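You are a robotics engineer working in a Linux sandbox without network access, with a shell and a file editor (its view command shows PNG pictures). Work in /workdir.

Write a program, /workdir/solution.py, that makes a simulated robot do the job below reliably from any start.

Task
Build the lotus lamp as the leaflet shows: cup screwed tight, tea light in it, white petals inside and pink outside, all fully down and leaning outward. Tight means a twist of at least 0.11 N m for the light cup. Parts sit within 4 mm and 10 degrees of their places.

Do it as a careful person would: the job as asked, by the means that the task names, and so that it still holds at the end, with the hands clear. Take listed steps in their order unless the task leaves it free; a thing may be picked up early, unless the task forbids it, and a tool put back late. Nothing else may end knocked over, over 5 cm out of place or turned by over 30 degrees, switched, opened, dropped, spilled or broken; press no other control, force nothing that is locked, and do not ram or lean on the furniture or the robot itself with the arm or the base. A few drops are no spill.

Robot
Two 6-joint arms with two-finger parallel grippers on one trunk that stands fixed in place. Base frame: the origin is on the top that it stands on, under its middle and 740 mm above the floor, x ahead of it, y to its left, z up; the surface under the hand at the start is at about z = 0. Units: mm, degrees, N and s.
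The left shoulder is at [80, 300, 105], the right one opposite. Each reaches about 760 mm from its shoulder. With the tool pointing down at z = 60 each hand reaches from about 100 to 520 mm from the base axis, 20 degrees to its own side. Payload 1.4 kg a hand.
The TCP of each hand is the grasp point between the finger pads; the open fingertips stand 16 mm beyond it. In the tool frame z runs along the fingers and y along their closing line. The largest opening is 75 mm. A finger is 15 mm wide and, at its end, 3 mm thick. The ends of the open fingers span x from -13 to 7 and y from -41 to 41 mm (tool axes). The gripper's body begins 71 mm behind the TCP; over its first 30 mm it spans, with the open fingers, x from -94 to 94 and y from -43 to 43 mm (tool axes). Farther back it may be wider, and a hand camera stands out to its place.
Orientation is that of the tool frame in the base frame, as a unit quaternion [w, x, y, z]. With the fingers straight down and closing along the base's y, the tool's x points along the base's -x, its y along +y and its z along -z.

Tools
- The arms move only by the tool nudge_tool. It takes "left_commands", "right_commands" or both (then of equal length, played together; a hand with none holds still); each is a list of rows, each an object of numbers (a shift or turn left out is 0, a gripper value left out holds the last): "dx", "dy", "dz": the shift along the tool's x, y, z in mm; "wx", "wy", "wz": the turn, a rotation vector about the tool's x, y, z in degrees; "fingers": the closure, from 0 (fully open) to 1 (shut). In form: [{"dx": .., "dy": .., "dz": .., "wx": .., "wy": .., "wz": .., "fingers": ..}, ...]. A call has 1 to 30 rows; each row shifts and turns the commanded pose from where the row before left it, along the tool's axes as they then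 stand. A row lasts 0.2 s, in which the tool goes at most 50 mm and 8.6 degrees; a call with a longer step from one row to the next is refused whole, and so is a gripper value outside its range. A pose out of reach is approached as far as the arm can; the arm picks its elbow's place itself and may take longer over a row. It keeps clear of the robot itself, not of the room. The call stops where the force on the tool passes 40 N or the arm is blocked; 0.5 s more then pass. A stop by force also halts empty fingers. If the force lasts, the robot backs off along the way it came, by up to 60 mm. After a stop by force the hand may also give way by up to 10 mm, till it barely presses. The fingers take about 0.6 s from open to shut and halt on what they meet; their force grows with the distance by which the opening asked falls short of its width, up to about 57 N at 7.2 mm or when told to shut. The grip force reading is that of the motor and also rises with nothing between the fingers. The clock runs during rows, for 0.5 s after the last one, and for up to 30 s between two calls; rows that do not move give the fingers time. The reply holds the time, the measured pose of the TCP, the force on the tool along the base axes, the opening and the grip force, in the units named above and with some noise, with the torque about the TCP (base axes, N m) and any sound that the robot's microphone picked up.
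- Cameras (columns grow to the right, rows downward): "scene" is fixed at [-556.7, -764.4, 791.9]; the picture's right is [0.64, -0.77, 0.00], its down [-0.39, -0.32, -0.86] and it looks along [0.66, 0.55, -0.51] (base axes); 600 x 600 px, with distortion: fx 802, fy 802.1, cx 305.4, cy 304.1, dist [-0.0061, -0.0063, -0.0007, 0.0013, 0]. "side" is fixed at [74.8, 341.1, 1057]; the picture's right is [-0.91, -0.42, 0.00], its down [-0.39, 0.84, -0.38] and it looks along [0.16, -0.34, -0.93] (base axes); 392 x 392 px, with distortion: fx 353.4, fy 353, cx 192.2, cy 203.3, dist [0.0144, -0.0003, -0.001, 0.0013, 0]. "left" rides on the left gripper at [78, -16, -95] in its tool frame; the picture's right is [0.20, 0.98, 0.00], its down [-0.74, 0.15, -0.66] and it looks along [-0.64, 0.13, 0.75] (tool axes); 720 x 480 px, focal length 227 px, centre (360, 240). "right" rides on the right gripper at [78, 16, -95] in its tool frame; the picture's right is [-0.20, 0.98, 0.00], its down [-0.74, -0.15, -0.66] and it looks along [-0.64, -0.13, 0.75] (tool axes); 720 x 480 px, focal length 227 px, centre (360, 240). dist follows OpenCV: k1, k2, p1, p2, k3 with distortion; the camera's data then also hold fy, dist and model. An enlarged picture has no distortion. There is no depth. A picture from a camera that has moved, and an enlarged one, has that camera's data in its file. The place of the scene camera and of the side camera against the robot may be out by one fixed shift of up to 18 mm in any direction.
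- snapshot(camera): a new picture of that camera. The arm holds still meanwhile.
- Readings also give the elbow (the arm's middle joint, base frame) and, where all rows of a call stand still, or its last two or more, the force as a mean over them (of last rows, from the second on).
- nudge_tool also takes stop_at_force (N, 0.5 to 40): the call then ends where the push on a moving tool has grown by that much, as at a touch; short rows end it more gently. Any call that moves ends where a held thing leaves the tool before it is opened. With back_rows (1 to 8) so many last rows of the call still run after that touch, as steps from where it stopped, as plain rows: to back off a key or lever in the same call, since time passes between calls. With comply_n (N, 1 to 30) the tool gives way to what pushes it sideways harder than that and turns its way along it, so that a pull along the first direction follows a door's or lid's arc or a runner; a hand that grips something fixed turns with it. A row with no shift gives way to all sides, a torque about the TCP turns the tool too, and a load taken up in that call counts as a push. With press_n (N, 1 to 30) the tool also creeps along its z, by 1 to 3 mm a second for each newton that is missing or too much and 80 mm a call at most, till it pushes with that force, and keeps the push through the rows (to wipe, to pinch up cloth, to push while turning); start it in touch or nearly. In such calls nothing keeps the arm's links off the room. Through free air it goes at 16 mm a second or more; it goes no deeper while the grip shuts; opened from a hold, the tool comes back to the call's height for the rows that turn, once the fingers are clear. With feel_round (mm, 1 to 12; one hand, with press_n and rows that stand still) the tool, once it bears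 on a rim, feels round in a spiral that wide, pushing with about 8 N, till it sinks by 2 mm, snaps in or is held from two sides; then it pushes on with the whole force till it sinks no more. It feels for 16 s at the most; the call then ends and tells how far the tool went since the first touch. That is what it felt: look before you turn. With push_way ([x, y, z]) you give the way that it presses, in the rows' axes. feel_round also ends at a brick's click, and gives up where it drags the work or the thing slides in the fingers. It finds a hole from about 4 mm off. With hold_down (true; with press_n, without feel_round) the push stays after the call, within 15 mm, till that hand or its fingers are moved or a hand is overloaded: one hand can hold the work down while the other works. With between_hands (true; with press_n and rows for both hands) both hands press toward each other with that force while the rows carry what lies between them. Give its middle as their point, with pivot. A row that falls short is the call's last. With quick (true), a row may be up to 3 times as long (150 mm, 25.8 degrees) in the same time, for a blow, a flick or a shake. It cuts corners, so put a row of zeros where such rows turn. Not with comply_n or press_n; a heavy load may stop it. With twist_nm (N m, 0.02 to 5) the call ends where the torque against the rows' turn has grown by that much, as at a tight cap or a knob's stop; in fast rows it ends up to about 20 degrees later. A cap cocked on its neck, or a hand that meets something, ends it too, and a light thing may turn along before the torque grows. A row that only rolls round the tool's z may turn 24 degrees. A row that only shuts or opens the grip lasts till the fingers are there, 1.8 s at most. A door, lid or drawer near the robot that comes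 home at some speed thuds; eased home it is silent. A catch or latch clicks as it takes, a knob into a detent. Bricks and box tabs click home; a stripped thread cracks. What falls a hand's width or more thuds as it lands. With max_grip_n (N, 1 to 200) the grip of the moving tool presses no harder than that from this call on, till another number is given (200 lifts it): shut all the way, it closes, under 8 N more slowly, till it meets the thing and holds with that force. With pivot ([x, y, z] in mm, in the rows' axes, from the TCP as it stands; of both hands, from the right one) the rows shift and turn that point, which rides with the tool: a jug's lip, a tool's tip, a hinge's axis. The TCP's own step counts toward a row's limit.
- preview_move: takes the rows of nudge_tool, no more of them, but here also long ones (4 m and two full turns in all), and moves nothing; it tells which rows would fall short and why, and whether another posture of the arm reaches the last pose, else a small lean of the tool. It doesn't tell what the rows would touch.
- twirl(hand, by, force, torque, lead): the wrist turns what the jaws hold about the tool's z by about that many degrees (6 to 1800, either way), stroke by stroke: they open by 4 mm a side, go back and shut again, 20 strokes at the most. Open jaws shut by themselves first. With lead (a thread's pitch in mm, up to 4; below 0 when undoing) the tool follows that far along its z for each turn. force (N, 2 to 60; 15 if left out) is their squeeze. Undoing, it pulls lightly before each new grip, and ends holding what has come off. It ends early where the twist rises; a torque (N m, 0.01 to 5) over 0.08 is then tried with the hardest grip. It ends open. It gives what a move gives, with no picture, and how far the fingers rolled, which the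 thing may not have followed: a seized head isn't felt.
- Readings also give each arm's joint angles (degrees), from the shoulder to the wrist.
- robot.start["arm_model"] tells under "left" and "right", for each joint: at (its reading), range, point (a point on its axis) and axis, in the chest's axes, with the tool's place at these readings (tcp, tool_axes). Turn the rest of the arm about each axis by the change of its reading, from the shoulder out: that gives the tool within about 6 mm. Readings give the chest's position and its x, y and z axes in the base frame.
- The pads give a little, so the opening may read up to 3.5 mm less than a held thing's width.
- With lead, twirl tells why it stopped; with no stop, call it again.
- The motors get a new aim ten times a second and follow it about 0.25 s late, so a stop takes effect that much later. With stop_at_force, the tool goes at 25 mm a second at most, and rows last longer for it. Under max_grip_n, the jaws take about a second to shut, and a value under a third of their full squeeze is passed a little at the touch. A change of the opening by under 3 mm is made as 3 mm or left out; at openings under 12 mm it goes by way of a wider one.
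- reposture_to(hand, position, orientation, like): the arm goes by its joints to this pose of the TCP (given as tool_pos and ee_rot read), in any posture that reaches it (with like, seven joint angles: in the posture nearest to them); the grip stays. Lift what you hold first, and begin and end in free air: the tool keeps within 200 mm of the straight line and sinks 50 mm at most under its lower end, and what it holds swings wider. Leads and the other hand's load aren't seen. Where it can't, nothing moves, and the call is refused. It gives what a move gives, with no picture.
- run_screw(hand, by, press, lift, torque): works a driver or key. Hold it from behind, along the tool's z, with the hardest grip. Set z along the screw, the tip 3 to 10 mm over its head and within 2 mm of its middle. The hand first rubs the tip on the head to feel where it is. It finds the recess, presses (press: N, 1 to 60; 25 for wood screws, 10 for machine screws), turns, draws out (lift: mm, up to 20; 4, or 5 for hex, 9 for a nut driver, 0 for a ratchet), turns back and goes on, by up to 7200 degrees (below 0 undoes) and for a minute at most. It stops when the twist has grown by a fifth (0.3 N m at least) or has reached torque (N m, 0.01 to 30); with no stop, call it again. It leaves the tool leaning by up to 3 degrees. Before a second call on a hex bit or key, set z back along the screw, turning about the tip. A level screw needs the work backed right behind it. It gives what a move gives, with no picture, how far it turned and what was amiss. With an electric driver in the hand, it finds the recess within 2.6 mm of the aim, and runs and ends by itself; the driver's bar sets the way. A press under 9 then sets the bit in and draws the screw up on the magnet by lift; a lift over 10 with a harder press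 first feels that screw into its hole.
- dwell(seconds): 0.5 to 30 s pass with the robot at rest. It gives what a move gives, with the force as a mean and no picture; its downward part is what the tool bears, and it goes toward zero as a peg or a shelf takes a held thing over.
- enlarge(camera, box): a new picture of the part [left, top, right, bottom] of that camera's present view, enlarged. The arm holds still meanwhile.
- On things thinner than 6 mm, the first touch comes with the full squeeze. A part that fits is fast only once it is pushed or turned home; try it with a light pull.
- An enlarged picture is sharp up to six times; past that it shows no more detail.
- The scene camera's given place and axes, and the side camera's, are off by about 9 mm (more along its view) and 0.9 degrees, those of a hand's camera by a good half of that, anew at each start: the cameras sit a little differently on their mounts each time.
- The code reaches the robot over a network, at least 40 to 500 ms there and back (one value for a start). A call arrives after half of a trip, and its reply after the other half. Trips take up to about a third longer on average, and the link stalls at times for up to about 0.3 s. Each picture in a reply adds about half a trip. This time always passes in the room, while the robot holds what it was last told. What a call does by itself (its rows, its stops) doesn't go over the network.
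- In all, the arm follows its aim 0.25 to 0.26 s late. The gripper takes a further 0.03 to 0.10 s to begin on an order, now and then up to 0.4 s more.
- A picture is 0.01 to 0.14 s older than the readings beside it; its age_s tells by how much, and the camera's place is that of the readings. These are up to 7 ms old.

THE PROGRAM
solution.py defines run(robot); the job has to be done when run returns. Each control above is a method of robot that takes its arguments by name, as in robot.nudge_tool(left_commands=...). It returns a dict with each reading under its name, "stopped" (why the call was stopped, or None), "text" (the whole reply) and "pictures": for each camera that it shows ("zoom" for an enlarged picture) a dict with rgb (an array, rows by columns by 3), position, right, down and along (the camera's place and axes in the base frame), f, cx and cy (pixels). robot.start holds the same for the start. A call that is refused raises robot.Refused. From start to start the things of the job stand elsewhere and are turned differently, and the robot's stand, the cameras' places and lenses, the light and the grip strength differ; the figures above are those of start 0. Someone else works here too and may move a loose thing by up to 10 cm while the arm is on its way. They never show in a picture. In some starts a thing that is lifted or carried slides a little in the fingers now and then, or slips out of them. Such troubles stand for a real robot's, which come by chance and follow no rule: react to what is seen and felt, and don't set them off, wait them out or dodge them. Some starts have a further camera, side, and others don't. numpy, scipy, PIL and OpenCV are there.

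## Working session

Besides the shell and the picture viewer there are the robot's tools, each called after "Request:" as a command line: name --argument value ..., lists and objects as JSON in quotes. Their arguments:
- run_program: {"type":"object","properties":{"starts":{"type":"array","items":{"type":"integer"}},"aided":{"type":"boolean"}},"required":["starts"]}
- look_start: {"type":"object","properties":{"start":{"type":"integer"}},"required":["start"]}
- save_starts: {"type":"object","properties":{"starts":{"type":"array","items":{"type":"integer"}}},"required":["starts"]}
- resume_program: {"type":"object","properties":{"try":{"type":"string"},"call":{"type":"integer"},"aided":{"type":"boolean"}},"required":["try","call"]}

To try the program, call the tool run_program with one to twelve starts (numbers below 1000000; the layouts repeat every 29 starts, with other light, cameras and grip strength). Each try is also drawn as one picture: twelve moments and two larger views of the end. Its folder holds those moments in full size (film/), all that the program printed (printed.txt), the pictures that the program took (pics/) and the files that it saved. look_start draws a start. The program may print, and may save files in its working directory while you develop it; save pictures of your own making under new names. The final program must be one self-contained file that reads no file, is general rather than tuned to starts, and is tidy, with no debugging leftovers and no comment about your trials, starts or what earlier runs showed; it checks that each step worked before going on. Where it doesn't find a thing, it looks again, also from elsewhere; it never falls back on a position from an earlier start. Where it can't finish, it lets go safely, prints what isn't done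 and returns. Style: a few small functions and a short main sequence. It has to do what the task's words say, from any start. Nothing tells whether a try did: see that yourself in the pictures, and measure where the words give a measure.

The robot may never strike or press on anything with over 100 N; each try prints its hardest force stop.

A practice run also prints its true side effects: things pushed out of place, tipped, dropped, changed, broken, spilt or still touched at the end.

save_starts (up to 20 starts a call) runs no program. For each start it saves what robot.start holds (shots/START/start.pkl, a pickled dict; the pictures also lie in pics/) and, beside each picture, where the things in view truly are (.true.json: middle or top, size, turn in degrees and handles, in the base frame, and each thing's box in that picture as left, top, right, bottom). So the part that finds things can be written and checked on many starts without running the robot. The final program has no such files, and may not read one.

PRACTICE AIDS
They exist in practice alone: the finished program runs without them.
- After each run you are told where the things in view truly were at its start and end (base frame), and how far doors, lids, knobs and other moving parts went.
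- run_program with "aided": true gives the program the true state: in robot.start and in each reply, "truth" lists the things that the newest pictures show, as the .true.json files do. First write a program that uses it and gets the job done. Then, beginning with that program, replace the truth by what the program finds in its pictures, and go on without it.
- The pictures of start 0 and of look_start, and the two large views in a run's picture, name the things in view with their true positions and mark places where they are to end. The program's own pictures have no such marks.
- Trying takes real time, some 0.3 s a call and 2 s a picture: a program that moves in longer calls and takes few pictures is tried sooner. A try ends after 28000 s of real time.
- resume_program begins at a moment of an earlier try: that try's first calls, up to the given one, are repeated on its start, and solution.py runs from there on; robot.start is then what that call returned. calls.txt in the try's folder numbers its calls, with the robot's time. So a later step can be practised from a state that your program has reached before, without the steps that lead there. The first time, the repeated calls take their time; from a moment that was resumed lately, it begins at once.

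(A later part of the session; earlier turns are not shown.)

View /workdir/dev/v.png

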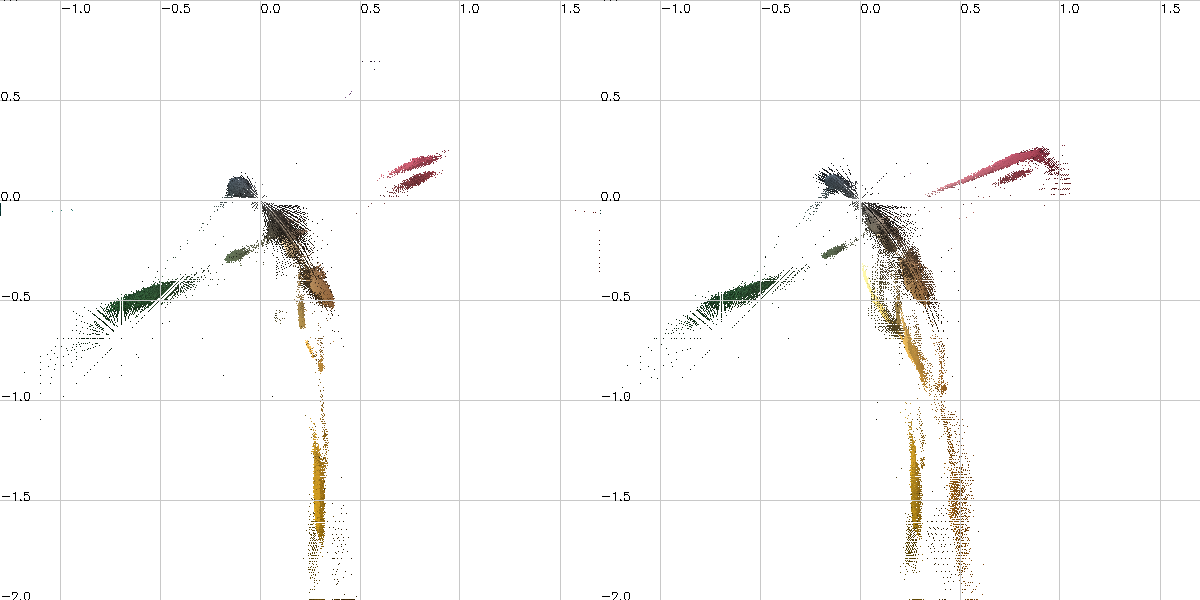

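```bash
cd /workdir; ls -la . src dev runs; cat src/*.py
```

```text
.:
total 36
drwxr-xr-x  8 agent agent 4096 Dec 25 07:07 .
drwxr-xr-x 22 root  root  4096 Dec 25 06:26 ..
drwxr-xr-x  3 agent agent 4096 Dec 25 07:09 dev
drwxr-xr-x  2 agent agent 4096 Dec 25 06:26 pics
drwxr-xr-x 10 agent agent 4096 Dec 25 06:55 runs
drwxr-xr-x 31 agent agent 4096 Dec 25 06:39 shots
-rw-r--r--  1 agent agent 2909 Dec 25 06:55 solution.py
drwxr-xr-x  2 agent agent 4096 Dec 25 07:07 src
drwxr-xr-x  3 agent agent 4096 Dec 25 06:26 start0

dev:
total 17768
drwxr-xr-x 3 agent agent    4096 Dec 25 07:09 .
drwxr-xr-x 8 agent agent    4096 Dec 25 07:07 ..
drwxr-xr-x 2 agent agent    4096 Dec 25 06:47 __pycache__
-rw-r--r-- 1 agent agent  680679 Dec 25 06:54 basefit.pkl
-rw-r--r-- 1 agent agent    4653 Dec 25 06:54 basefit.py
-rw-r--r-- 1 agent agent    2169 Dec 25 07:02 cal0.py
-rw-r--r-- 1 agent agent    1958 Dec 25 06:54 calfit.py
-rw-r--r-- 1 agent agent    2054 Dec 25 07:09 col.py
-rw-r--r-- 1 agent agent     304 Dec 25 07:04 g46.npy
-rw-r--r-- 1 agent agent     304 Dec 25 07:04 g55.npy
-rw-r--r-- 1 agent agent    3114 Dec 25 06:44 kin.py
-rw-r--r-- 1 agent agent 3231491 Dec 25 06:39 m0.png
-rw-r--r-- 1 agent agent 3101545 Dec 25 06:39 m1.png
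-rw-r--r-- 1 agent agent 3210302 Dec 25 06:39 m2.png
-rw-r--r-- 1 agent agent 3211548 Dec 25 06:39 m3.png
-rw-r--r-- 1 agent agent 2847219 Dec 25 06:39 m4.png
-rw-r--r-- 1 agent agent     570 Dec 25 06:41 mk.py
-rw-r--r-- 1 agent agent     519 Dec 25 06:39 mont.py
-rw-r--r-- 1 agent agent    4959 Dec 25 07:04 petfit.py
-rw-r--r-- 1 agent agent  130930 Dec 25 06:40 plan.png
-rw-r--r-- 1 agent agent    1485 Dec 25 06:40 plan.py
-rw-r--r-- 1 agent agent     800 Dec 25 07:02 rectify.py
-rw-r--r-- 1 agent agent    2656 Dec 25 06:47 rob.py
-rw-r--r-- 1 agent agent    2536 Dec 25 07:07 study.py
-rw-r--r-- 1 agent agent    1842 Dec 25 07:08 study2.py
-rw-r--r-- 1 agent agent     754 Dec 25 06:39 survey.py
-rw-r--r-- 1 agent agent   35249 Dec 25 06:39 survey.txt
-rw-r--r-- 1 agent agent  115901 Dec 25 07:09 v.png
-rw-r--r-- 1 agent agent 1518561 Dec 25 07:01 v2.png
-rw-r--r-- 1 agent agent    1785 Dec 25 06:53 vis.py

runs:
total 40
drwxr-xr-x 10 agent agent 4096 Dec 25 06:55 .
drwxr-xr-x  8 agent agent 4096 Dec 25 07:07 ..
drwxr-xr-x  3 agent agent 4096 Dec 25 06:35 002_start1
drwxr-xr-x  4 agent agent 4096 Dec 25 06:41 004_start2
drwxr-xr-x  4 agent agent 4096 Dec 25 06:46 005_start1
drwxr-xr-x  4 agent agent 4096 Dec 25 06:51 006_start20
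drwxr-xr-x  4 agent agent 4096 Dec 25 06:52 006_start27
drwxr-xr-x  4 agent agent 4096 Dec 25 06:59 007_start10
drwxr-xr-x  4 agent agent 4096 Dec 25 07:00 007_start19
drwxr-xr-x  4 agent agent 4096 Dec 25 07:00 007_start4

src:
total 20
drwxr-xr-x 2 agent agent 4096 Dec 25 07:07 .
drwxr-xr-x 8 agent agent 4096 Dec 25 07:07 ..
-rw-r--r-- 1 agent agent 2578 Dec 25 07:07 a_geometry.py
-rw-r--r-- 1 agent agent 1882 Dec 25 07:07 b_parts.py
-rw-r--r-- 1 agent agent 3020 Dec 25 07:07 c_arm.py
"""Builds the lotus lamp: cup, tea light, five white petals, five pink petals.

The arms are first calibrated against the lamp's base with their own cameras. Parts are found by
colour and measured by fitting their outlines. A petal is picked where it lies, passed between the
hands till it is held upright by the edges of its blade, and pushed into its slot.
Units: mm, degrees, N. Poses are 4 x 4 matrices; the table is z = 0.
"""
import itertools
from dataclasses import dataclass

import cv2
import numpy as np
from scipy import ndimage
from scipy.spatial import cKDTree
from scipy.spatial.transform import Rotation

cv2.setNumThreads(1)
RNG = np.random.default_rng(0)


class Trouble(Exception):
    """A step did not work."""


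# ---------------------------------------------------------------- poses

def turn(axis, degrees):
    """Rotation(s) about the axis 'x', 'y' or 'z'."""
    a = np.radians(np.asarray(degrees, float))
    i, j = {'x': (1, 2), 'y': (2, 0), 'z': (0, 1)}[axis]
    T = np.tile(np.eye(4), a.shape + (1, 1))
    T[..., i, i] = T[..., j, j] = np.cos(a)
    T[..., j, i] = np.sin(a)
    T[..., i, j] = -np.sin(a)
    return T


def shift(x=0., y=0., z=0.):
    offset = np.stack(np.broadcast_arrays(x, y, z), -1)
    T = np.tile(np.eye(4), offset.shape[:-1] + (1, 1))
    T[..., :3, 3] = offset
    return T


def motion(x):
    """Pose(s) from a shift and a rotation vector."""
    x = np.asarray(x, float)
    T = shift(*x[..., :3].T)
    T[..., :3, :3] = Rotation.from_rotvec(x[..., 3:], degrees=True).as_matrix()
    return T


def twist(T):
    """Shift and rotation vector of pose(s)."""
    return np.concatenate([T[..., :3, 3], Rotation.from_matrix(T[..., :3, :3]).as_rotvec(degrees=True)], -1)


def apply(T, points):
    """Points (n x 3, or one) moved by pose(s)."""
    points = np.asarray(points, float)
    moved = np.atleast_2d(points) @ np.swapaxes(T[..., :3, :3], -1, -2) + T[..., None, :3, 3]
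    return moved[..., 0, :] if points.ndim == 1 else moved


def norm(v):
    return np.linalg.norm(v, axis=-1)


def unit(v):
    return v / np.maximum(norm(v), 1e-9)[..., None]


def apart(A, B):
    """Distance and angle between two poses."""
    d = twist(inv(A) @ B)
    return norm(d[..., :3]), norm(d[..., 3:])


def circle(radius, z=0., count=36):
    a = np.linspace(0, 2 * np.pi, count, endpoint=False)
    return np.stack([radius * np.cos(a), radius * np.sin(a), np.full(count, float(z))], 1)


def grid(*axes):
    return np.stack(np.meshgrid(*axes, indexing='ij'), -1).reshape(-1, len(axes)).astype(float)


inv = np.linalg.inv


# ---------------------------------------------------------------- the parts

class Petal:
    """A petal's shape. Its frame is at the foot of the tab: z up the tab, y the way the blade leans."""
    TAB = (18., 6., 25.)
    KNEE, FOLD, THICK = 24., 16., 5.5
    STATIONS = np.array([0, .2, .38, .52, .68, .86, 1])

    def __init__(self, colour, length, widths, lean, ring, top, phase):
        self.colour, self.lean = colour, lean
        self.slots = turn('z', phase - 90 + 72 * np.arange(5)) @ shift(0, ring, top)
        along, widths = length * self.STATIONS, np.array(widths)
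        knee = shift(z=self.KNEE) @ turn('x', -lean)
        fold = knee @ turn('z', -self.FOLD)
        outline = [*zip(widths, along), (0, length), (0, 0)]
        half = apply(fold, [(x, side * self.THICK / 2, z) for x, z in outline for side in (-1, 1)])
        w, t, h = self.TAB
        tab = np.array([(a * (w / 2 - bevel), b * (t / 2 - bevel), z) for a in (-1, 1) for b in (-1, 1)
                        for bevel, z in ((.7, 0), (0, 1), (0, h))])
        self.solids = [tab, half, half * [-1, 1, 1]]
        self.corners = np.vstack(self.solids)
        skin = apply(fold, [(share * np.interp(z, along, widths), side * self.THICK / 2, z) for side in (-1, 1)
                            for z in np.linspace(0, length, 20) for share in (0, .25, .5, .75, 1)])
        self.blade = np.vstack([skin, skin * [-1, 1, 1]])
        self.skin = np.vstack([self.blade, grid(np.linspace(-9, 9, 5), (-3, 3), np.linspace(0, 24, 7))])
        widest = half[half[:, 0].argmax()]
        self.width, self.waist = 2 * widest[0], widest * [0, 1, 1]


YELLOW_TOP, GREEN_TOP, SLOT, SLOT_DEPTH = 53., 40.9, (19.1, 6.8), 19.
WHITE = Petal('white', 70., (9, 16.9, 22.4, 23.4, 20.2, 11.3, .3), 18., 37.5, YELLOW_TOP, 0)
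PINK = Petal('pink', 75.8, (9, 20.1, 26.8, 28., 24.1, 13.4, .3), 42., 60., GREEN_TOP, 36)


# ---------------------------------------------------------------- the arms

UPPER, FORE, CRANK, WRIST, HAND, OFFSET = 264., 245., 60., 73.9, 166.4, 43.7
LOW = np.array([-148, -88, 2, -88, -88, -118.])
HIGH = np.array([148, 118, 175, 88, 88, 118.])
LINKS = (('z', (0, 0, 0)), ('y', (20, 0, 0)), ('y', (0, 0, UPPER)), ('y', (-CRANK, 0, FORE)),
         ('x', (0, 0, WRIST)), ('z', (0, 0, 0)))
FINGER_ROWS = ((13.5, -2, 4.5, 2.3, 3), (7, -8, 4, 2.8, 4), (0, -14, 4, 3.5, 4), (-8, -20, 3, 4.5, 4),
               (-18, -27, 2, 6.5, 4), (-30, -34, 0, 9, 4), (-44, -48, -4, 13, 4))
LINK_BALLS = {0: [(0, 0, -60, 50), (15, 0, 0, 55)],
              1: [(0, 0, z, 42) for z in (60, 120, 180)] + [(0, 0, 264, 55)],
              2: [(-55, 0, z, 40) for z in (20, 70, 120, 170, 210)],
              3: [(0, 0, 0, 44), (0, 0, 40, 36), (-66, 0, 74, 42)]}


def chain(q):
    """The six link frames and the tool frame, from the shoulder's frame."""
    frames, T = [], np.eye(4)
    for k, (axis, offset) in enumerate(LINKS):
        T = T @ shift(*offset) @ turn(axis, q[..., k])
        frames.append(T)
    return frames + [T @ shift(OFFSET, 0, HAND)]


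def unchain(T):
    """Joint angles for tool pose(s), and by how much they are within reach."""
    x, z = T[..., :3, 0], T[..., :3, 2]
    w = T[..., :3, 3] - HAND * z - OFFSET * x
    swing = np.arctan2(w[..., 1], w[..., 0])
    c, s = np.cos(swing), np.sin(swing)
    (x_out, x_left), (z_out, z_left) = [(c * v[..., 0] + s * v[..., 1], c * v[..., 1] - s * v[..., 0]) for v in (x, z)]
    yaw = np.arcsin(np.clip(-z_left, -1, 1))
    pitch = np.arctan2(z_out, z[..., 2]) % (2 * np.pi)
    out, up = norm(w[..., :2]) - 20 - WRIST * np.sin(pitch), w[..., 2] - WRIST * np.cos(pitch)
    fore, span = np.hypot(FORE, CRANK), np.hypot(out, up)
    bend = np.arccos(np.clip((span ** 2 - UPPER ** 2 - fore ** 2) / (2 * UPPER * fore), -1, 1))
    lift = np.arctan2(out, up) - np.arctan2(fore * np.sin(bend), UPPER + fore * np.cos(bend))
    elbow = bend + np.arctan2(CRANK, FORE)
    roll = np.arctan2(x_left * np.cos(yaw) + (x_out * np.sin(pitch) + x[..., 2] * np.cos(pitch)) * np.sin(yaw),
                      x_out * np.cos(pitch) - x[..., 2] * np.sin(pitch))
    q = np.degrees(np.stack([swing, lift, elbow, pitch - lift - elbow, yaw, roll], -1))
    return q, (UPPER + fore - span) / 2


def gripper_balls(side, width):
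    """Balls (x, y, z, radius) that fill the gripper, in the tool frame; the fingers come first."""
    balls = [(x, s * (width / 2 + r), z, r) for z, x0, x1, r, n in FINGER_ROWS
             for x in np.linspace(x0, x1, n) for s in (-1, 1)]
    balls += [(x, s * (width / 2 + 19), -62, 14) for x in np.linspace(-84, -4, 5) for s in (-1, 1)]
    balls += [(x, y, -75, 14) for x in (-80, -56, -32, -8) for y in (-33, -11, 11, 33)]
    balls += [(-44, 0, z, 32) for z in (-105, -135, -165)] + [(-76, 0, -98, 20), (85, -17 * side, -104, 22)]
    balls += [(x, -side * (x + 20) / 6, -115, 8) for x in (-5, 10, 25, 40, 55)]
    return np.array(balls, float)
```

```bash
cd /workdir; cat dev/rob.py dev/kin.py dev/vis.py dev/cal0.py dev/basefit.py; cat solution.py
```

```text
import numpy as np, pickle, time
from kin import *
CAM={h:pose(np.array([[.2*s,.98,0],[-.74,.15*s,-.66],[-.64,.13*s,.75]]).T,(78,-16*s,-95)) for h,s in SIDE.items()}
for h in CAM:
    u,_,vt=np.linalg.svd(CAM[h][:3,:3]); CAM[h][:3,:3]=u@vt
class Rob:
    def __init__(s,robot):
        s.r=robot; s.last=robot.start; s.truth=robot.start.get('truth'); s.log=[]
    def q(s,h): return toq(h,s.last[h+'_joint angles'])
    def T(s,h): return pose(fromquat(s.last[h+'_ee_rot']),s.last[h+'_tool_pos'])
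    def rows(s,h,rows,**k):
        for i in range(0,len(rows),30):
            s.last=s.r.nudge_tool(**{h+'_commands':rows[i:i+30]},**k)
            s.truth=s.last.get('truth')
            if s.last['stopped']: print('stopped',s.last['stopped']); break
        return s.last
    def path(s,h,Ts,**k):
        rows=[]; A=s.T(h)
        for B in Ts:
            D=inv(A)@B; w=rotvec(D[:3,:3]); A=B
            rows.append(dict(zip(('dx','dy','dz','wx','wy','wz'),map(float,[*D[:3,3],*w]))))
        return s.rows(h,rows,**k)
    def jmove(s,h,q,step=40,**k):
        q0=s.q(h); n=1
        while True:
            Ts=[fk(h,q0+(q-q0)*i/n) for i in range(n+1)]
            if all(np.linalg.norm(a[:3,3]-b[:3,3])<step and np.linalg.norm(rotvec(a[:3,:3].T@b[:3,:3]))<7.5 for a,b in zip(Ts,Ts[1:])): break
            n+=1
        return s.path(h,Ts[1:],**k)
    def line(s,h,T,step=30,**k):
        A=s.T(h); w=rotvec(A[:3,:3].T@T[:3,:3]); d=T[:3,3]-A[:3,3]
        n=int(max(np.linalg.norm(d)/step,np.linalg.norm(w)/7))+1
        return s.path(h,[pose(A[:3,:3]@rot(w*i/n),A[:3,3]+d*i/n) for i in range(1,n+1)],**k)
    def grip(s,h,f,**k): return s.rows(h,[dict(fingers=f)],**k)
    def pic(s,cam,box=None,tag=''):
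        r=s.r.enlarge(camera=cam,box=[int(b) for b in box]) if box is not None else s.r.snapshot(camera=cam)
        p=r['pictures']['zoom' if box is not None else cam]
        s.log.append(dict(cam=cam,pic=p,tag=tag,truth=r.get('truth'),state={k:v for k,v in s.last.items() if k not in('pictures','truth','text')}))
        return p
    def save(s): pickle.dump(s.log,open('log.pkl','wb'))
    def zoom(s,cam,P,rad,tag=''):
        if cam in SIDE:
            C=s.T(cam)@CAM[cam]; c=inv(C)@[*P,1]; f,cx,cy,W,H=227.2,360,240,720,480
        else:
            p=s.r.start['pictures'][cam]; c=np.array([p['right'],p['down'],p['along']])@(np.array(P)-p['position']); f,cx,cy=p['f'],p['cx'],p['cy']; H,W=p['rgb'].shape[:2]
        u,v=f*c[0]/c[2]+cx,f*c[1]/c[2]+cy; r=f*rad/c[2]*np.linalg.norm(c[:3])/c[2]
        hh=min(max(r,H/12),H/2); ww=hh*W/H
        u=np.clip(u,ww,W-ww); v=np.clip(v,hh,H-hh)
        return s.pic(cam,[u-ww,v-hh,u+ww,v+hh],tag)
import numpy as np
from scipy.spatial.transform import Rotation as Rot
SIDE={'left':1,'right':-1}
def rot(v): return Rot.from_rotvec(np.asarray(v,float),degrees=True).as_matrix()
def rotvec(R): return Rot.from_matrix(R).as_rotvec(degrees=True)
def pose(R=np.eye(3),p=(0,0,0)):
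    T=np.eye(4); T[:3,:3]=R; T[:3,3]=p; return T
def inv(T): return pose(T[:3,:3].T,-T[:3,:3].T@T[:3,3])
def quat(R): x,y,z,w=Rot.from_matrix(R).as_quat(); return [w,x,y,z]
def fromquat(q): return Rot.from_quat([*q[1:],q[0]]).as_matrix()
def rx(a): c,s=np.cos(np.radians(a)),np.sin(np.radians(a)); return np.array([[1,0,0],[0,c,-s],[0,s,c]])
def ry(a): c,s=np.cos(np.radians(a)),np.sin(np.radians(a)); return np.array([[c,0,s],[0,1,0],[-s,0,c]])
def rz(a): c,s=np.cos(np.radians(a)),np.sin(np.radians(a)); return np.array([[c,-s,0],[s,c,0],[0,0,1]])
UP,FORE,FOFF,L4,L5,OFF=264.,245.,60.,73.9,166.4,43.8
LO=np.array([-148,-88,2,-88,-88,-118.]); HI=np.array([148,118,175,88,88,118.])
# own joint convention: q1 about +z, q2..q4 about +y, q5 about local x, q6 about local z
def toq(hand,j):
    s=SIDE[hand]
    return np.array([-s*j[0],j[1],j[3],j[4],-s*(j[5]-90),-s*j[6]])
def fromq(hand,q):
    s=SIDE[hand]
    return [-s*q[0],q[1],0,q[2],q[3],90-s*q[4],-s*q[5]]
def frames(hand,q):
    T=pose(rz(q[0]),(60,300*SIDE[hand],105)); F=[T]
    for M in (pose(ry(q[1]),(20,0,0)),pose(ry(q[2]),(0,0,UP)),pose(ry(q[3]),(-FOFF,0,FORE)),pose(rx(q[4]),(0,0,L4)),pose(rz(q[5])),pose(p=(OFF,0,L5))):
        T=T@M; F.append(T)
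    return F
def fk(hand,q): return frames(hand,q)[-1]
def ik(hand,T):
    """batch ik; returns q (...,6) and margin (deg; negative if infeasible)"""
    R=T[...,:3,:3]; z=R[...,2]; x=R[...,0]
    W=T[...,:3,3]-L5*z-OFF*x-np.array([60,300*SIDE[hand],105])
    q1=np.arctan2(W[...,1],W[...,0]); c,s=np.cos(q1),np.sin(q1)
    zr=c*z[...,0]+s*z[...,1]; zl=-s*z[...,0]+c*z[...,1]
    q5=np.arcsin(np.clip(-zl,-1,1))
    ps=np.arctan2(zr,z[...,2])%(2*np.pi)
    r=np.hypot(W[...,0],W[...,1])-20-L4*np.sin(ps); h=W[...,2]-L4*np.cos(ps)
    Lf=np.hypot(FORE,FOFF); d=np.hypot(r,h)
    ce=(d*d-UP*UP-Lf*Lf)/(2*UP*Lf)
    e=np.arccos(np.clip(ce,-1,1))
    q2=np.arctan2(r,h)-np.arctan2(Lf*np.sin(e),UP+Lf*np.cos(e))
    q3=e+np.arctan2(FOFF,FORE)
    q4=ps-q2-q3
    xr=c*x[...,0]+s*x[...,1]; xl=-s*x[...,0]+c*x[...,1]
    a=xr*np.cos(ps)-x[...,2]*np.sin(ps); b=xr*np.sin(ps)+x[...,2]*np.cos(ps)
    q6=np.arctan2(xl*np.cos(q5)+b*np.sin(q5),a)
    q=np.degrees(np.stack([q1,q2,q3,q4,q5,q6],-1))
    m=np.minimum(np.minimum(q-LO,HI-q).min(-1),(UP+Lf-d)/2)
    return q,m
if __name__=='__main__':
    import pickle
    for s in (0,5,8,6):
        d=pickle.load(open(f'shots/{s}/start.pkl','rb'))
        for h in SIDE:
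            q=toq(h,d['arm_model'][h]['at']); T=fk(h,q)
            print(h,T[:3,3].round(1),np.array(d['arm_model'][h]['tcp'])+[0,0,105],d[h+'_tool_pos'],rotvec(T[:3,:3].T@np.array(d['arm_model'][h]['tool_axes']).T).round(2),(ik(h,T)[0]-q).round(3))
    rng=np.random.default_rng(0)
    for i in range(5):
        q=np.array([0,30,70,30,0,0])+rng.uniform(-40,40,6); print((ik('left',fk('left',q))[0]-q).round(4))
import numpy as np, cv2
from scipy.optimize import least_squares
from scipy.ndimage import map_coordinates
from kin import *
def apply(T,P): return np.asarray(P,float)@T[:3,:3].T+T[:3,3]
def step(x): return pose(rot(x[3:6]),x[:3])
class View:
    def __init__(s,p):
        s.rgb=p['rgb']; s.f=p['f']; s.c=np.array([p['cx'],p['cy']])-.5
        u,_,vt=np.linalg.svd(np.array([p['right'],p['down'],p['along']]).T)
        s.T=pose(u@vt,p['position'])
        s.img=cv2.GaussianBlur(s.rgb.astype(np.float32),(0,0),.8)
        s.hsv=cv2.cvtColor(cv2.GaussianBlur(s.rgb,(0,0),1),cv2.COLOR_RGB2HSV)
    def px(s,Pc): return s.f*Pc[...,:2]/Pc[...,2:]+s.c
    def ray(s,uv): uv=np.asarray(uv,float); return np.concatenate([(uv-s.c)/s.f,np.ones(uv.shape[:-1]+(1,))],-1)
    def prof(s,uv,n,r):
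        t=np.arange(-r,r+.1,.5); g=(uv[:,None]+t[None,:,None]*n[:,None]).astype(np.float32)
        return t,cv2.remap(s.img,g[...,0],g[...,1],cv2.INTER_LINEAR,borderMode=cv2.BORDER_REPLICATE)
def show(v,segs=(),pts=(),scale=1):
    im=cv2.resize(v.rgb[...,::-1],None,fx=scale,fy=scale,interpolation=cv2.INTER_CUBIC).copy()
    for P,col in pts:
        for p in P:
            if np.all(np.abs(p)<1e4): cv2.circle(im,tuple((((p+.5)*scale-.5)*16).astype(int)),14,col,-1,cv2.LINE_AA,4)
    for P,col in segs: cv2.polylines(im,[(((np.asarray(P)+.5)*scale-.5)*16).astype(np.int32)],False,col,1,cv2.LINE_AA,4)
    return im
def tile(ims,cols,w,out='/workdir/dev/v.png'):
    ims=[cv2.resize(i,(w,int(i.shape[0]*w/i.shape[1])),interpolation=cv2.INTER_AREA) for i in ims]
    h=max(i.shape[0] for i in ims); ims=[np.pad(i,((0,h-i.shape[0]),(0,0),(0,0))) for i in ims]
    while len(ims)%cols: ims.append(ims[0]*0)
    cv2.imwrite(out,np.vstack([np.hstack(ims[i:i+cols]) for i in range(0,len(ims),cols)]))
# offline calibration of a log, using base views
import pickle,sys
from vis import *
from rob import CAM
import basefit
S=37.5/36
G=dict(ri=37.5,wi=18.33*S,ti=6.51*S,Ry=46.9*S,zy=53.,ro=57.65*S,wo=18.4*S,to=6.55*S,Rg=70.7*S,zg=53-11.6*S)
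P,N,K=basefit.model(G)
def readq(st,h):
    return toq(h,st[h+'_joint angles'])
def fine(st,h):
    q=readq(st,h); p=np.array(st[h+'_tool_pos'])
    return least_squares(lambda x:np.r_[(x-q)/.03,(fk(h,x)[:3,3]-[0,0,0]-p)/.12],q).x
def tool(h,q,p): M=pose(p=(60,300*SIDE[h],105)); return M@step(p[12:18])@inv(M)@fk(h,q+p[:6])
def camera(h,q,p): return tool(h,q,p)@CAM[h]@step(p[6:12])
def calibrate(L):
    data=[]
    for l in L:
        if l['tag']!='base': continue
        v=View(l['pic']); t=[t for t in l['truth'] if t['name']=='lotus base'][0]
        B=pose(rz(t['yaw']),t['centre'][:2]+[0]); T=basefit.init(v,B)
        if T is None: continue
        T=T@pose(p=(0,0,55)); T[:3,3]*=S; T=T@pose(p=(0,0,-53))
        for it,r in enumerate((8,5,3)):
            e,n,ok=basefit.edges(v,T,P,N,r); ok&=(K%2==0)|(it>0)
            s=least_squares(lambda x:((v.px(apply(T@step(x),P))-e)*n).sum(1)[ok],np.zeros(6),loss='cauchy',f_scale=r/6); T=T@step(s.x)
        if np.median(abs(s.fun))<.3: data.append((l['cam'],fine(l['state'],l['cam']),T,B@pose(rz(-18))))
    cal={}
    for h in SIDE:
        D=[d for d in data if d[0]==h]
        prior=np.r_[.5,.5,.5,3,2,2.5,4,4,4,.3,.3,.3,12,6,3,.5,.5,.1]
        def res(p):
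            o=[]
            for _,q,T,B in D:
                E=inv(B@pose(p=(0,0,53)))@camera(h,q,p)@T@pose(p=(0,0,53)); o+=[*E[:3,3]/.4,*rotvec(E[:3,:3])/.12]
            return np.r_[o,p/prior]
        s=least_squares(res,np.zeros(18)); cal[h]=s.x
        print(h,len(D),s.x.round(1),'rms',(s.fun[:-18].reshape(-1,6).std(0)*[.4,.4,.4,.12,.12,.12]).round(2))
    for l in L:
        if l['cam'] in SIDE: l['C']=camera(l['cam'],fine(l['state'],l['cam']),cal[l['cam']])
        l['tool']={h:tool(h,fine(l['state'],h),cal[h]) for h in SIDE}
    return cal
if __name__=='__main__':
    for r in sys.argv[1:]:
        L=pickle.load(open(r+'/log.pkl','rb')); cal=calibrate(L); pickle.dump(L,open(r+'/log.pkl','wb'))
import pickle,sys
from vis import *
G0=dict(ri=36.,wi=18.3,ti=6.5,Ry=46.9,zy=55.,ro=57.65,wo=18.4,to=6.6,Rg=70.,zg=43.25)
def model(G):
    P=[];Nn=[];K=[]
    for ring,(r,w,t,z,a0) in enumerate(((G['ri'],G['wi'],G['ti'],G['zy'],0),(G['ro'],G['wo'],G['to'],G['zg'],36))):
        for k in range(5):
            R=rz(a0+72*k)
            for s in(1,-1):
                for u in np.linspace(-.38,.38,6): P.append(R@[r+s*t/2,u*w,z]); Nn.append(R@[s,0,0]); K.append(ring)
                for u in (-.22,0,.22): P.append(R@[r+u*t,s*w/2,z]); Nn.append(R@[0,s,0]); K.append(ring)
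    for kk,(r,z) in enumerate(((G['Ry'],G['zy']),(G['Rg'],G['zg']))):
        for a in range(0,360,5): P.append(rz(a)@[r,0,z]); Nn.append(rz(a)@[-1,0,0]); K.append(2+kk)
    return np.array(P),np.array(Nn),np.array(K)
def edges(v,T,P,N,r):
    uv=v.px(apply(T,P)); tg=v.px(apply(T,P+np.cross(N,[0,0,1])*.1))-uv
    n=np.stack([tg[:,1],-tg[:,0]],1); n/=np.linalg.norm(n,axis=1)[:,None]
    n*=np.sign(((v.px(apply(T,P+N*.1))-uv)*n).sum(1))[:,None]
    t,pr=v.prof(uv,n,r); g=pr.sum(2); d=g[:,2:]-g[:,:-2]; t=t[1:-1]
    i=np.clip(np.argmax(d,1),1,len(t)-2); k=np.arange(len(i)); a,b,c=d[k,i-1],d[k,i],d[k,i+1]
    off=t[i]+.25*np.clip((a-c)/np.minimum(a-2*b+c,-1e-3),-2,2)
    H,W=v.rgb.shape[:2]
    ok=(b>5)&(np.abs(off)<r-1.2)&(uv>4).all(1)&(uv<[W-4,H-4]).all(1)
    return uv+off[:,None]*n,n,ok
def init(v,B):
    h,s,val=[v.hsv[...,i].astype(int) for i in range(3)]
    m=((h>15)&(h<30)&(s>190)&(val>90)).astype(np.uint8)
    cs,hi=cv2.findContours(m,cv2.RETR_CCOMP,cv2.CHAIN_APPROX_NONE)
    T=inv(v.T)@B; c0=v.px(apply(T,[0,0,55.]))
    i=max(range(len(cs)),key=lambda i:cv2.contourArea(cs[i])/(1+np.linalg.norm(cs[i][:,0].mean(0)-c0)/200))
    holes=[cs[j][:,0].mean(0) for j in range(len(cs)) if hi[0,j,3]==i and cv2.contourArea(cs[j])>60]
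    if len(holes)<4: return None
    W=apply(v.T,v.ray(np.array(holes)))-v.T[:3,3]; W=v.T[:3,3]+W*((55-v.T[2,3])/W[:,2:]); c=W.mean(0)
    k=np.linalg.norm(W-c,axis=1)>18; W=W[k]; holes=np.array(holes)[k]
    if len(W)!=5: return None
    c=W.mean(0); a=np.degrees(np.arctan2(*(W-c)[:,1::-1].T))-rotvec(B[:3,:3])[2]
    a0=np.degrees(np.angle(np.exp(5j*np.radians(a)).sum()))/5

    a0=PH; idx=np.round((a-a0)/72)
    B2=B@pose(rz(a0)); P=np.array([rz(72*i)@[36,0,55] for i in idx]); T=inv(v.T)@B2
    x=least_squares(lambda x:np.r_[(v.px(apply(T@step(x),P))-holes).ravel(),.02*x[:3],.1*x[3:]],np.zeros(6)).x
    return T@step(x)
PH=-18
if __name__=='__main__':
    data=[]
    for run in sys.argv[1:]:
        for l in pickle.load(open(run+'/log.pkl','rb')):
            if l['tag']!='base': continue
            v=View(l['pic']); t=[t for t in l['truth'] if t['name']=='lotus base'][0]
            B=pose(rz(t['yaw']),t['centre'][:2]+[0]); T=init(v,B)
            if T is not None: data.append(dict(v=v,T=T,B=B@pose(rz(PH)),run=run,hand=l['cam'],q=toq(l['cam'],l['state'][l['cam']+'_joint angles']),state=l['state']))
    print(len(data))
    G=dict(G0); names=[k for k in G if k not in('zy','ri')]
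    for it,r in enumerate((9,7,6,4,3,3)):
        P,N,K=model(G)
        for d in data:
            d['e'],d['n'],d['ok']=edges(d['v'],d['T'],P,N,r)
            if it==0: d['ok']&=(K%2==0)
            d['ok']&=(K!=3)|(it>2)
        def res(d,T,P): return ((d['v'].px(apply(T,P))-d['e'])*d['n']).sum(1)[d['ok']]
        for rep in range(1):
            H=0;g=0;keep=[]
            for d in data:
                x=least_squares(lambda x:res(d,d['T']@step(x),P),np.zeros(6),loss='cauchy',f_scale=r/6).x; d['T']=d['T']@step(x)
                r0=res(d,d['T'],P); w=1/np.sqrt(1+(r0/(r/6))**2)
                A=np.array([res(d,d['T']@step(e*.01),P)-r0 for e in np.eye(6)]).T/.01*w[:,None]
                Bm=np.array([res(d,d['T'],model({**G,k:G[k]+.01})[0])-r0 for k in names]).T/.01*w[:,None]
                Q=np.linalg.pinv(A)@Bm; Bm=Bm-A@Q; H=H+Bm.T@Bm; g=g+Bm.T@(r0*w); keep.append(Q); d['med']=np.median(np.abs(r0))
            dx=-np.linalg.solve(H+np.eye(len(H)),g)
            for k,x in zip(names,dx): G[k]+=x
            for d,Q in zip(data,keep): d['T']=d['T']@step(-Q@dx)
        print({k:round(float(x),2) for k,x in G.items()},np.median([d['med'] for d in data]))
    P,N,K=model(G)
    tile([show(d['v'],pts=[(d['v'].px(apply(d['T'],P)),(255,0,255))]) for d in data[::len(data)//4][:4]],2,720)
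    for d in data:
        d['Cn']=d['v'].T; d['Ct']=d['B']@inv(d['T']); D=inv(d['Cn'])@d['Ct']
        print(d['run'][-2:],d['hand'][0],d['q'].round(0),(d['Ct'][:3,3]-d['Cn'][:3,3]).round(1),rotvec(d['Ct'][:3,:3]@d['Cn'][:3,:3].T).round(1),round(d['med'],2)); del d['v']
    pickle.dump(data,open('dev/basefit.pkl','wb'))
import sys
sys.path.insert(0,'/workdir/dev')
from rob import *
PTS=np.array([[0,40,16,1],[0,-40,16,1],[-94,60,-71,1],[-94,-60,-71,1],[95,25,-95,1],[95,-25,-95,1],[-110,0,-166,1]]).T
def clear(h,q,zmin):
    P=fk(h,q)@PTS
    return P[2].min()>zmin and (P[0]-.3*P[2]).max()<480 and P[0].min()>140 and (P[1]*SIDE[h]).min()>-110
def run(robot):
    R=Rob(robot); rng=np.random.default_rng(2)
    park=np.array([0,-20,110,60,0,0.])
    def tour(h,B,n,rad,tag,dmax,zmin,elev=.3):
        qs=[]
        for i in range(60000):
            q=rng.uniform([-90,-40,30,-60,-70,-110],[90,70,150,85,70,110])
            C=fk(h,q)@CAM[h]; c=inv(C)@[*B,1]; d=np.linalg.norm(c[:3])
            if not(110<d<dmax and c[2]>0 and abs(c[0]/c[2])<.8 and -.6<c[1]/c[2]<-.1 and (C[2,3]-B[2])/d>elev and clear(h,q,zmin)): continue
            qs.append((q,(C[:3,3]-B)/d))
            if len(qs)>6*n: break
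        if not qs: return
        sel=[max(qs,key=lambda a:a[1][2])]
        while len(sel)<n: sel.append(max(qs,key=lambda a:min(np.linalg.norm(a[1]-b[1]) for b in sel)))
        qs=[a[0] for a in sel]
        while qs:
            cur=R.q(h); q=qs.pop(int(np.argmin([np.abs(q-cur).max() for q in qs])))
            if not all(clear(h,cur+(q-cur)*t,min(zmin,100)-15) for t in np.linspace(.1,1,10)): R.jmove(h,np.array([(cur[0]+q[0])/2,-10,90,60,0,0.]))
            R.jmove(h,q); R.zoom(h,B,rad,tag)
    T=robot.start['truth']
    for h in SIDE:
        B=np.array([t['centre'] for t in R.truth if t['name']=='lotus base'][0]); B[2]=50
        tour(h,B,6,110,'base',260,115,.7)
        mine=[t for t in T if t['centre'][1]*SIDE[h]>-20 and t['name'] in('lotus petal','light cup','battery tea light')]
        seen=set()
        for t in mine:
            key=(t['name'],t['size'][0],t['tilt']//10)
            if key in seen or (t['name']=='lotus petal' and t['tilt'] not in (3,57,76,101)): continue
            seen.add(key); print(h,t)
            tour(h,np.array(t['centre']),6 if 'petal' in t['name'] else 4,52 if 'petal' in t['name'] else 40,f"{t['name']} {t['size'][0]} {t['tilt']}",250,105)
        R.jmove(h,park)
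    for f in (0,.5,1):
        for h in SIDE: R.grip(h,f); R.pic(h,[180,140,540,380],f'fing{f}')
    for h in SIDE: R.grip(h,0)
    for roll in (0,90):
        R.jmove('left',np.array([-30,10,70,20,0,roll]))
        P=R.T('left')@[-30,0,-70,1]; best=None
        for i in range(20000):
            q=rng.uniform([-20,-40,30,-80,-80,-110],[60,60,150,85,80,110])
            C=fk('right',q)@CAM['right']; c=inv(C)@P
            if c[2]>0 and abs(c[0]/c[2])<.6 and -.5<c[1]/c[2]<-.3 and clear('right',q,150) and (fk('right',q)@PTS)[1].max()<-60:
                d=(inv(R.T('left'))@C[:,3]-[-30,0,-70,1])[:3]; sc=abs(d[1 if roll==0 else 0])/np.linalg.norm(d)
                if best is None or sc>best[0]: best=sc,q
        print(best); R.jmove('right',best[1]); R.zoom('right',P[:3],150,'other')
    R.save()
```

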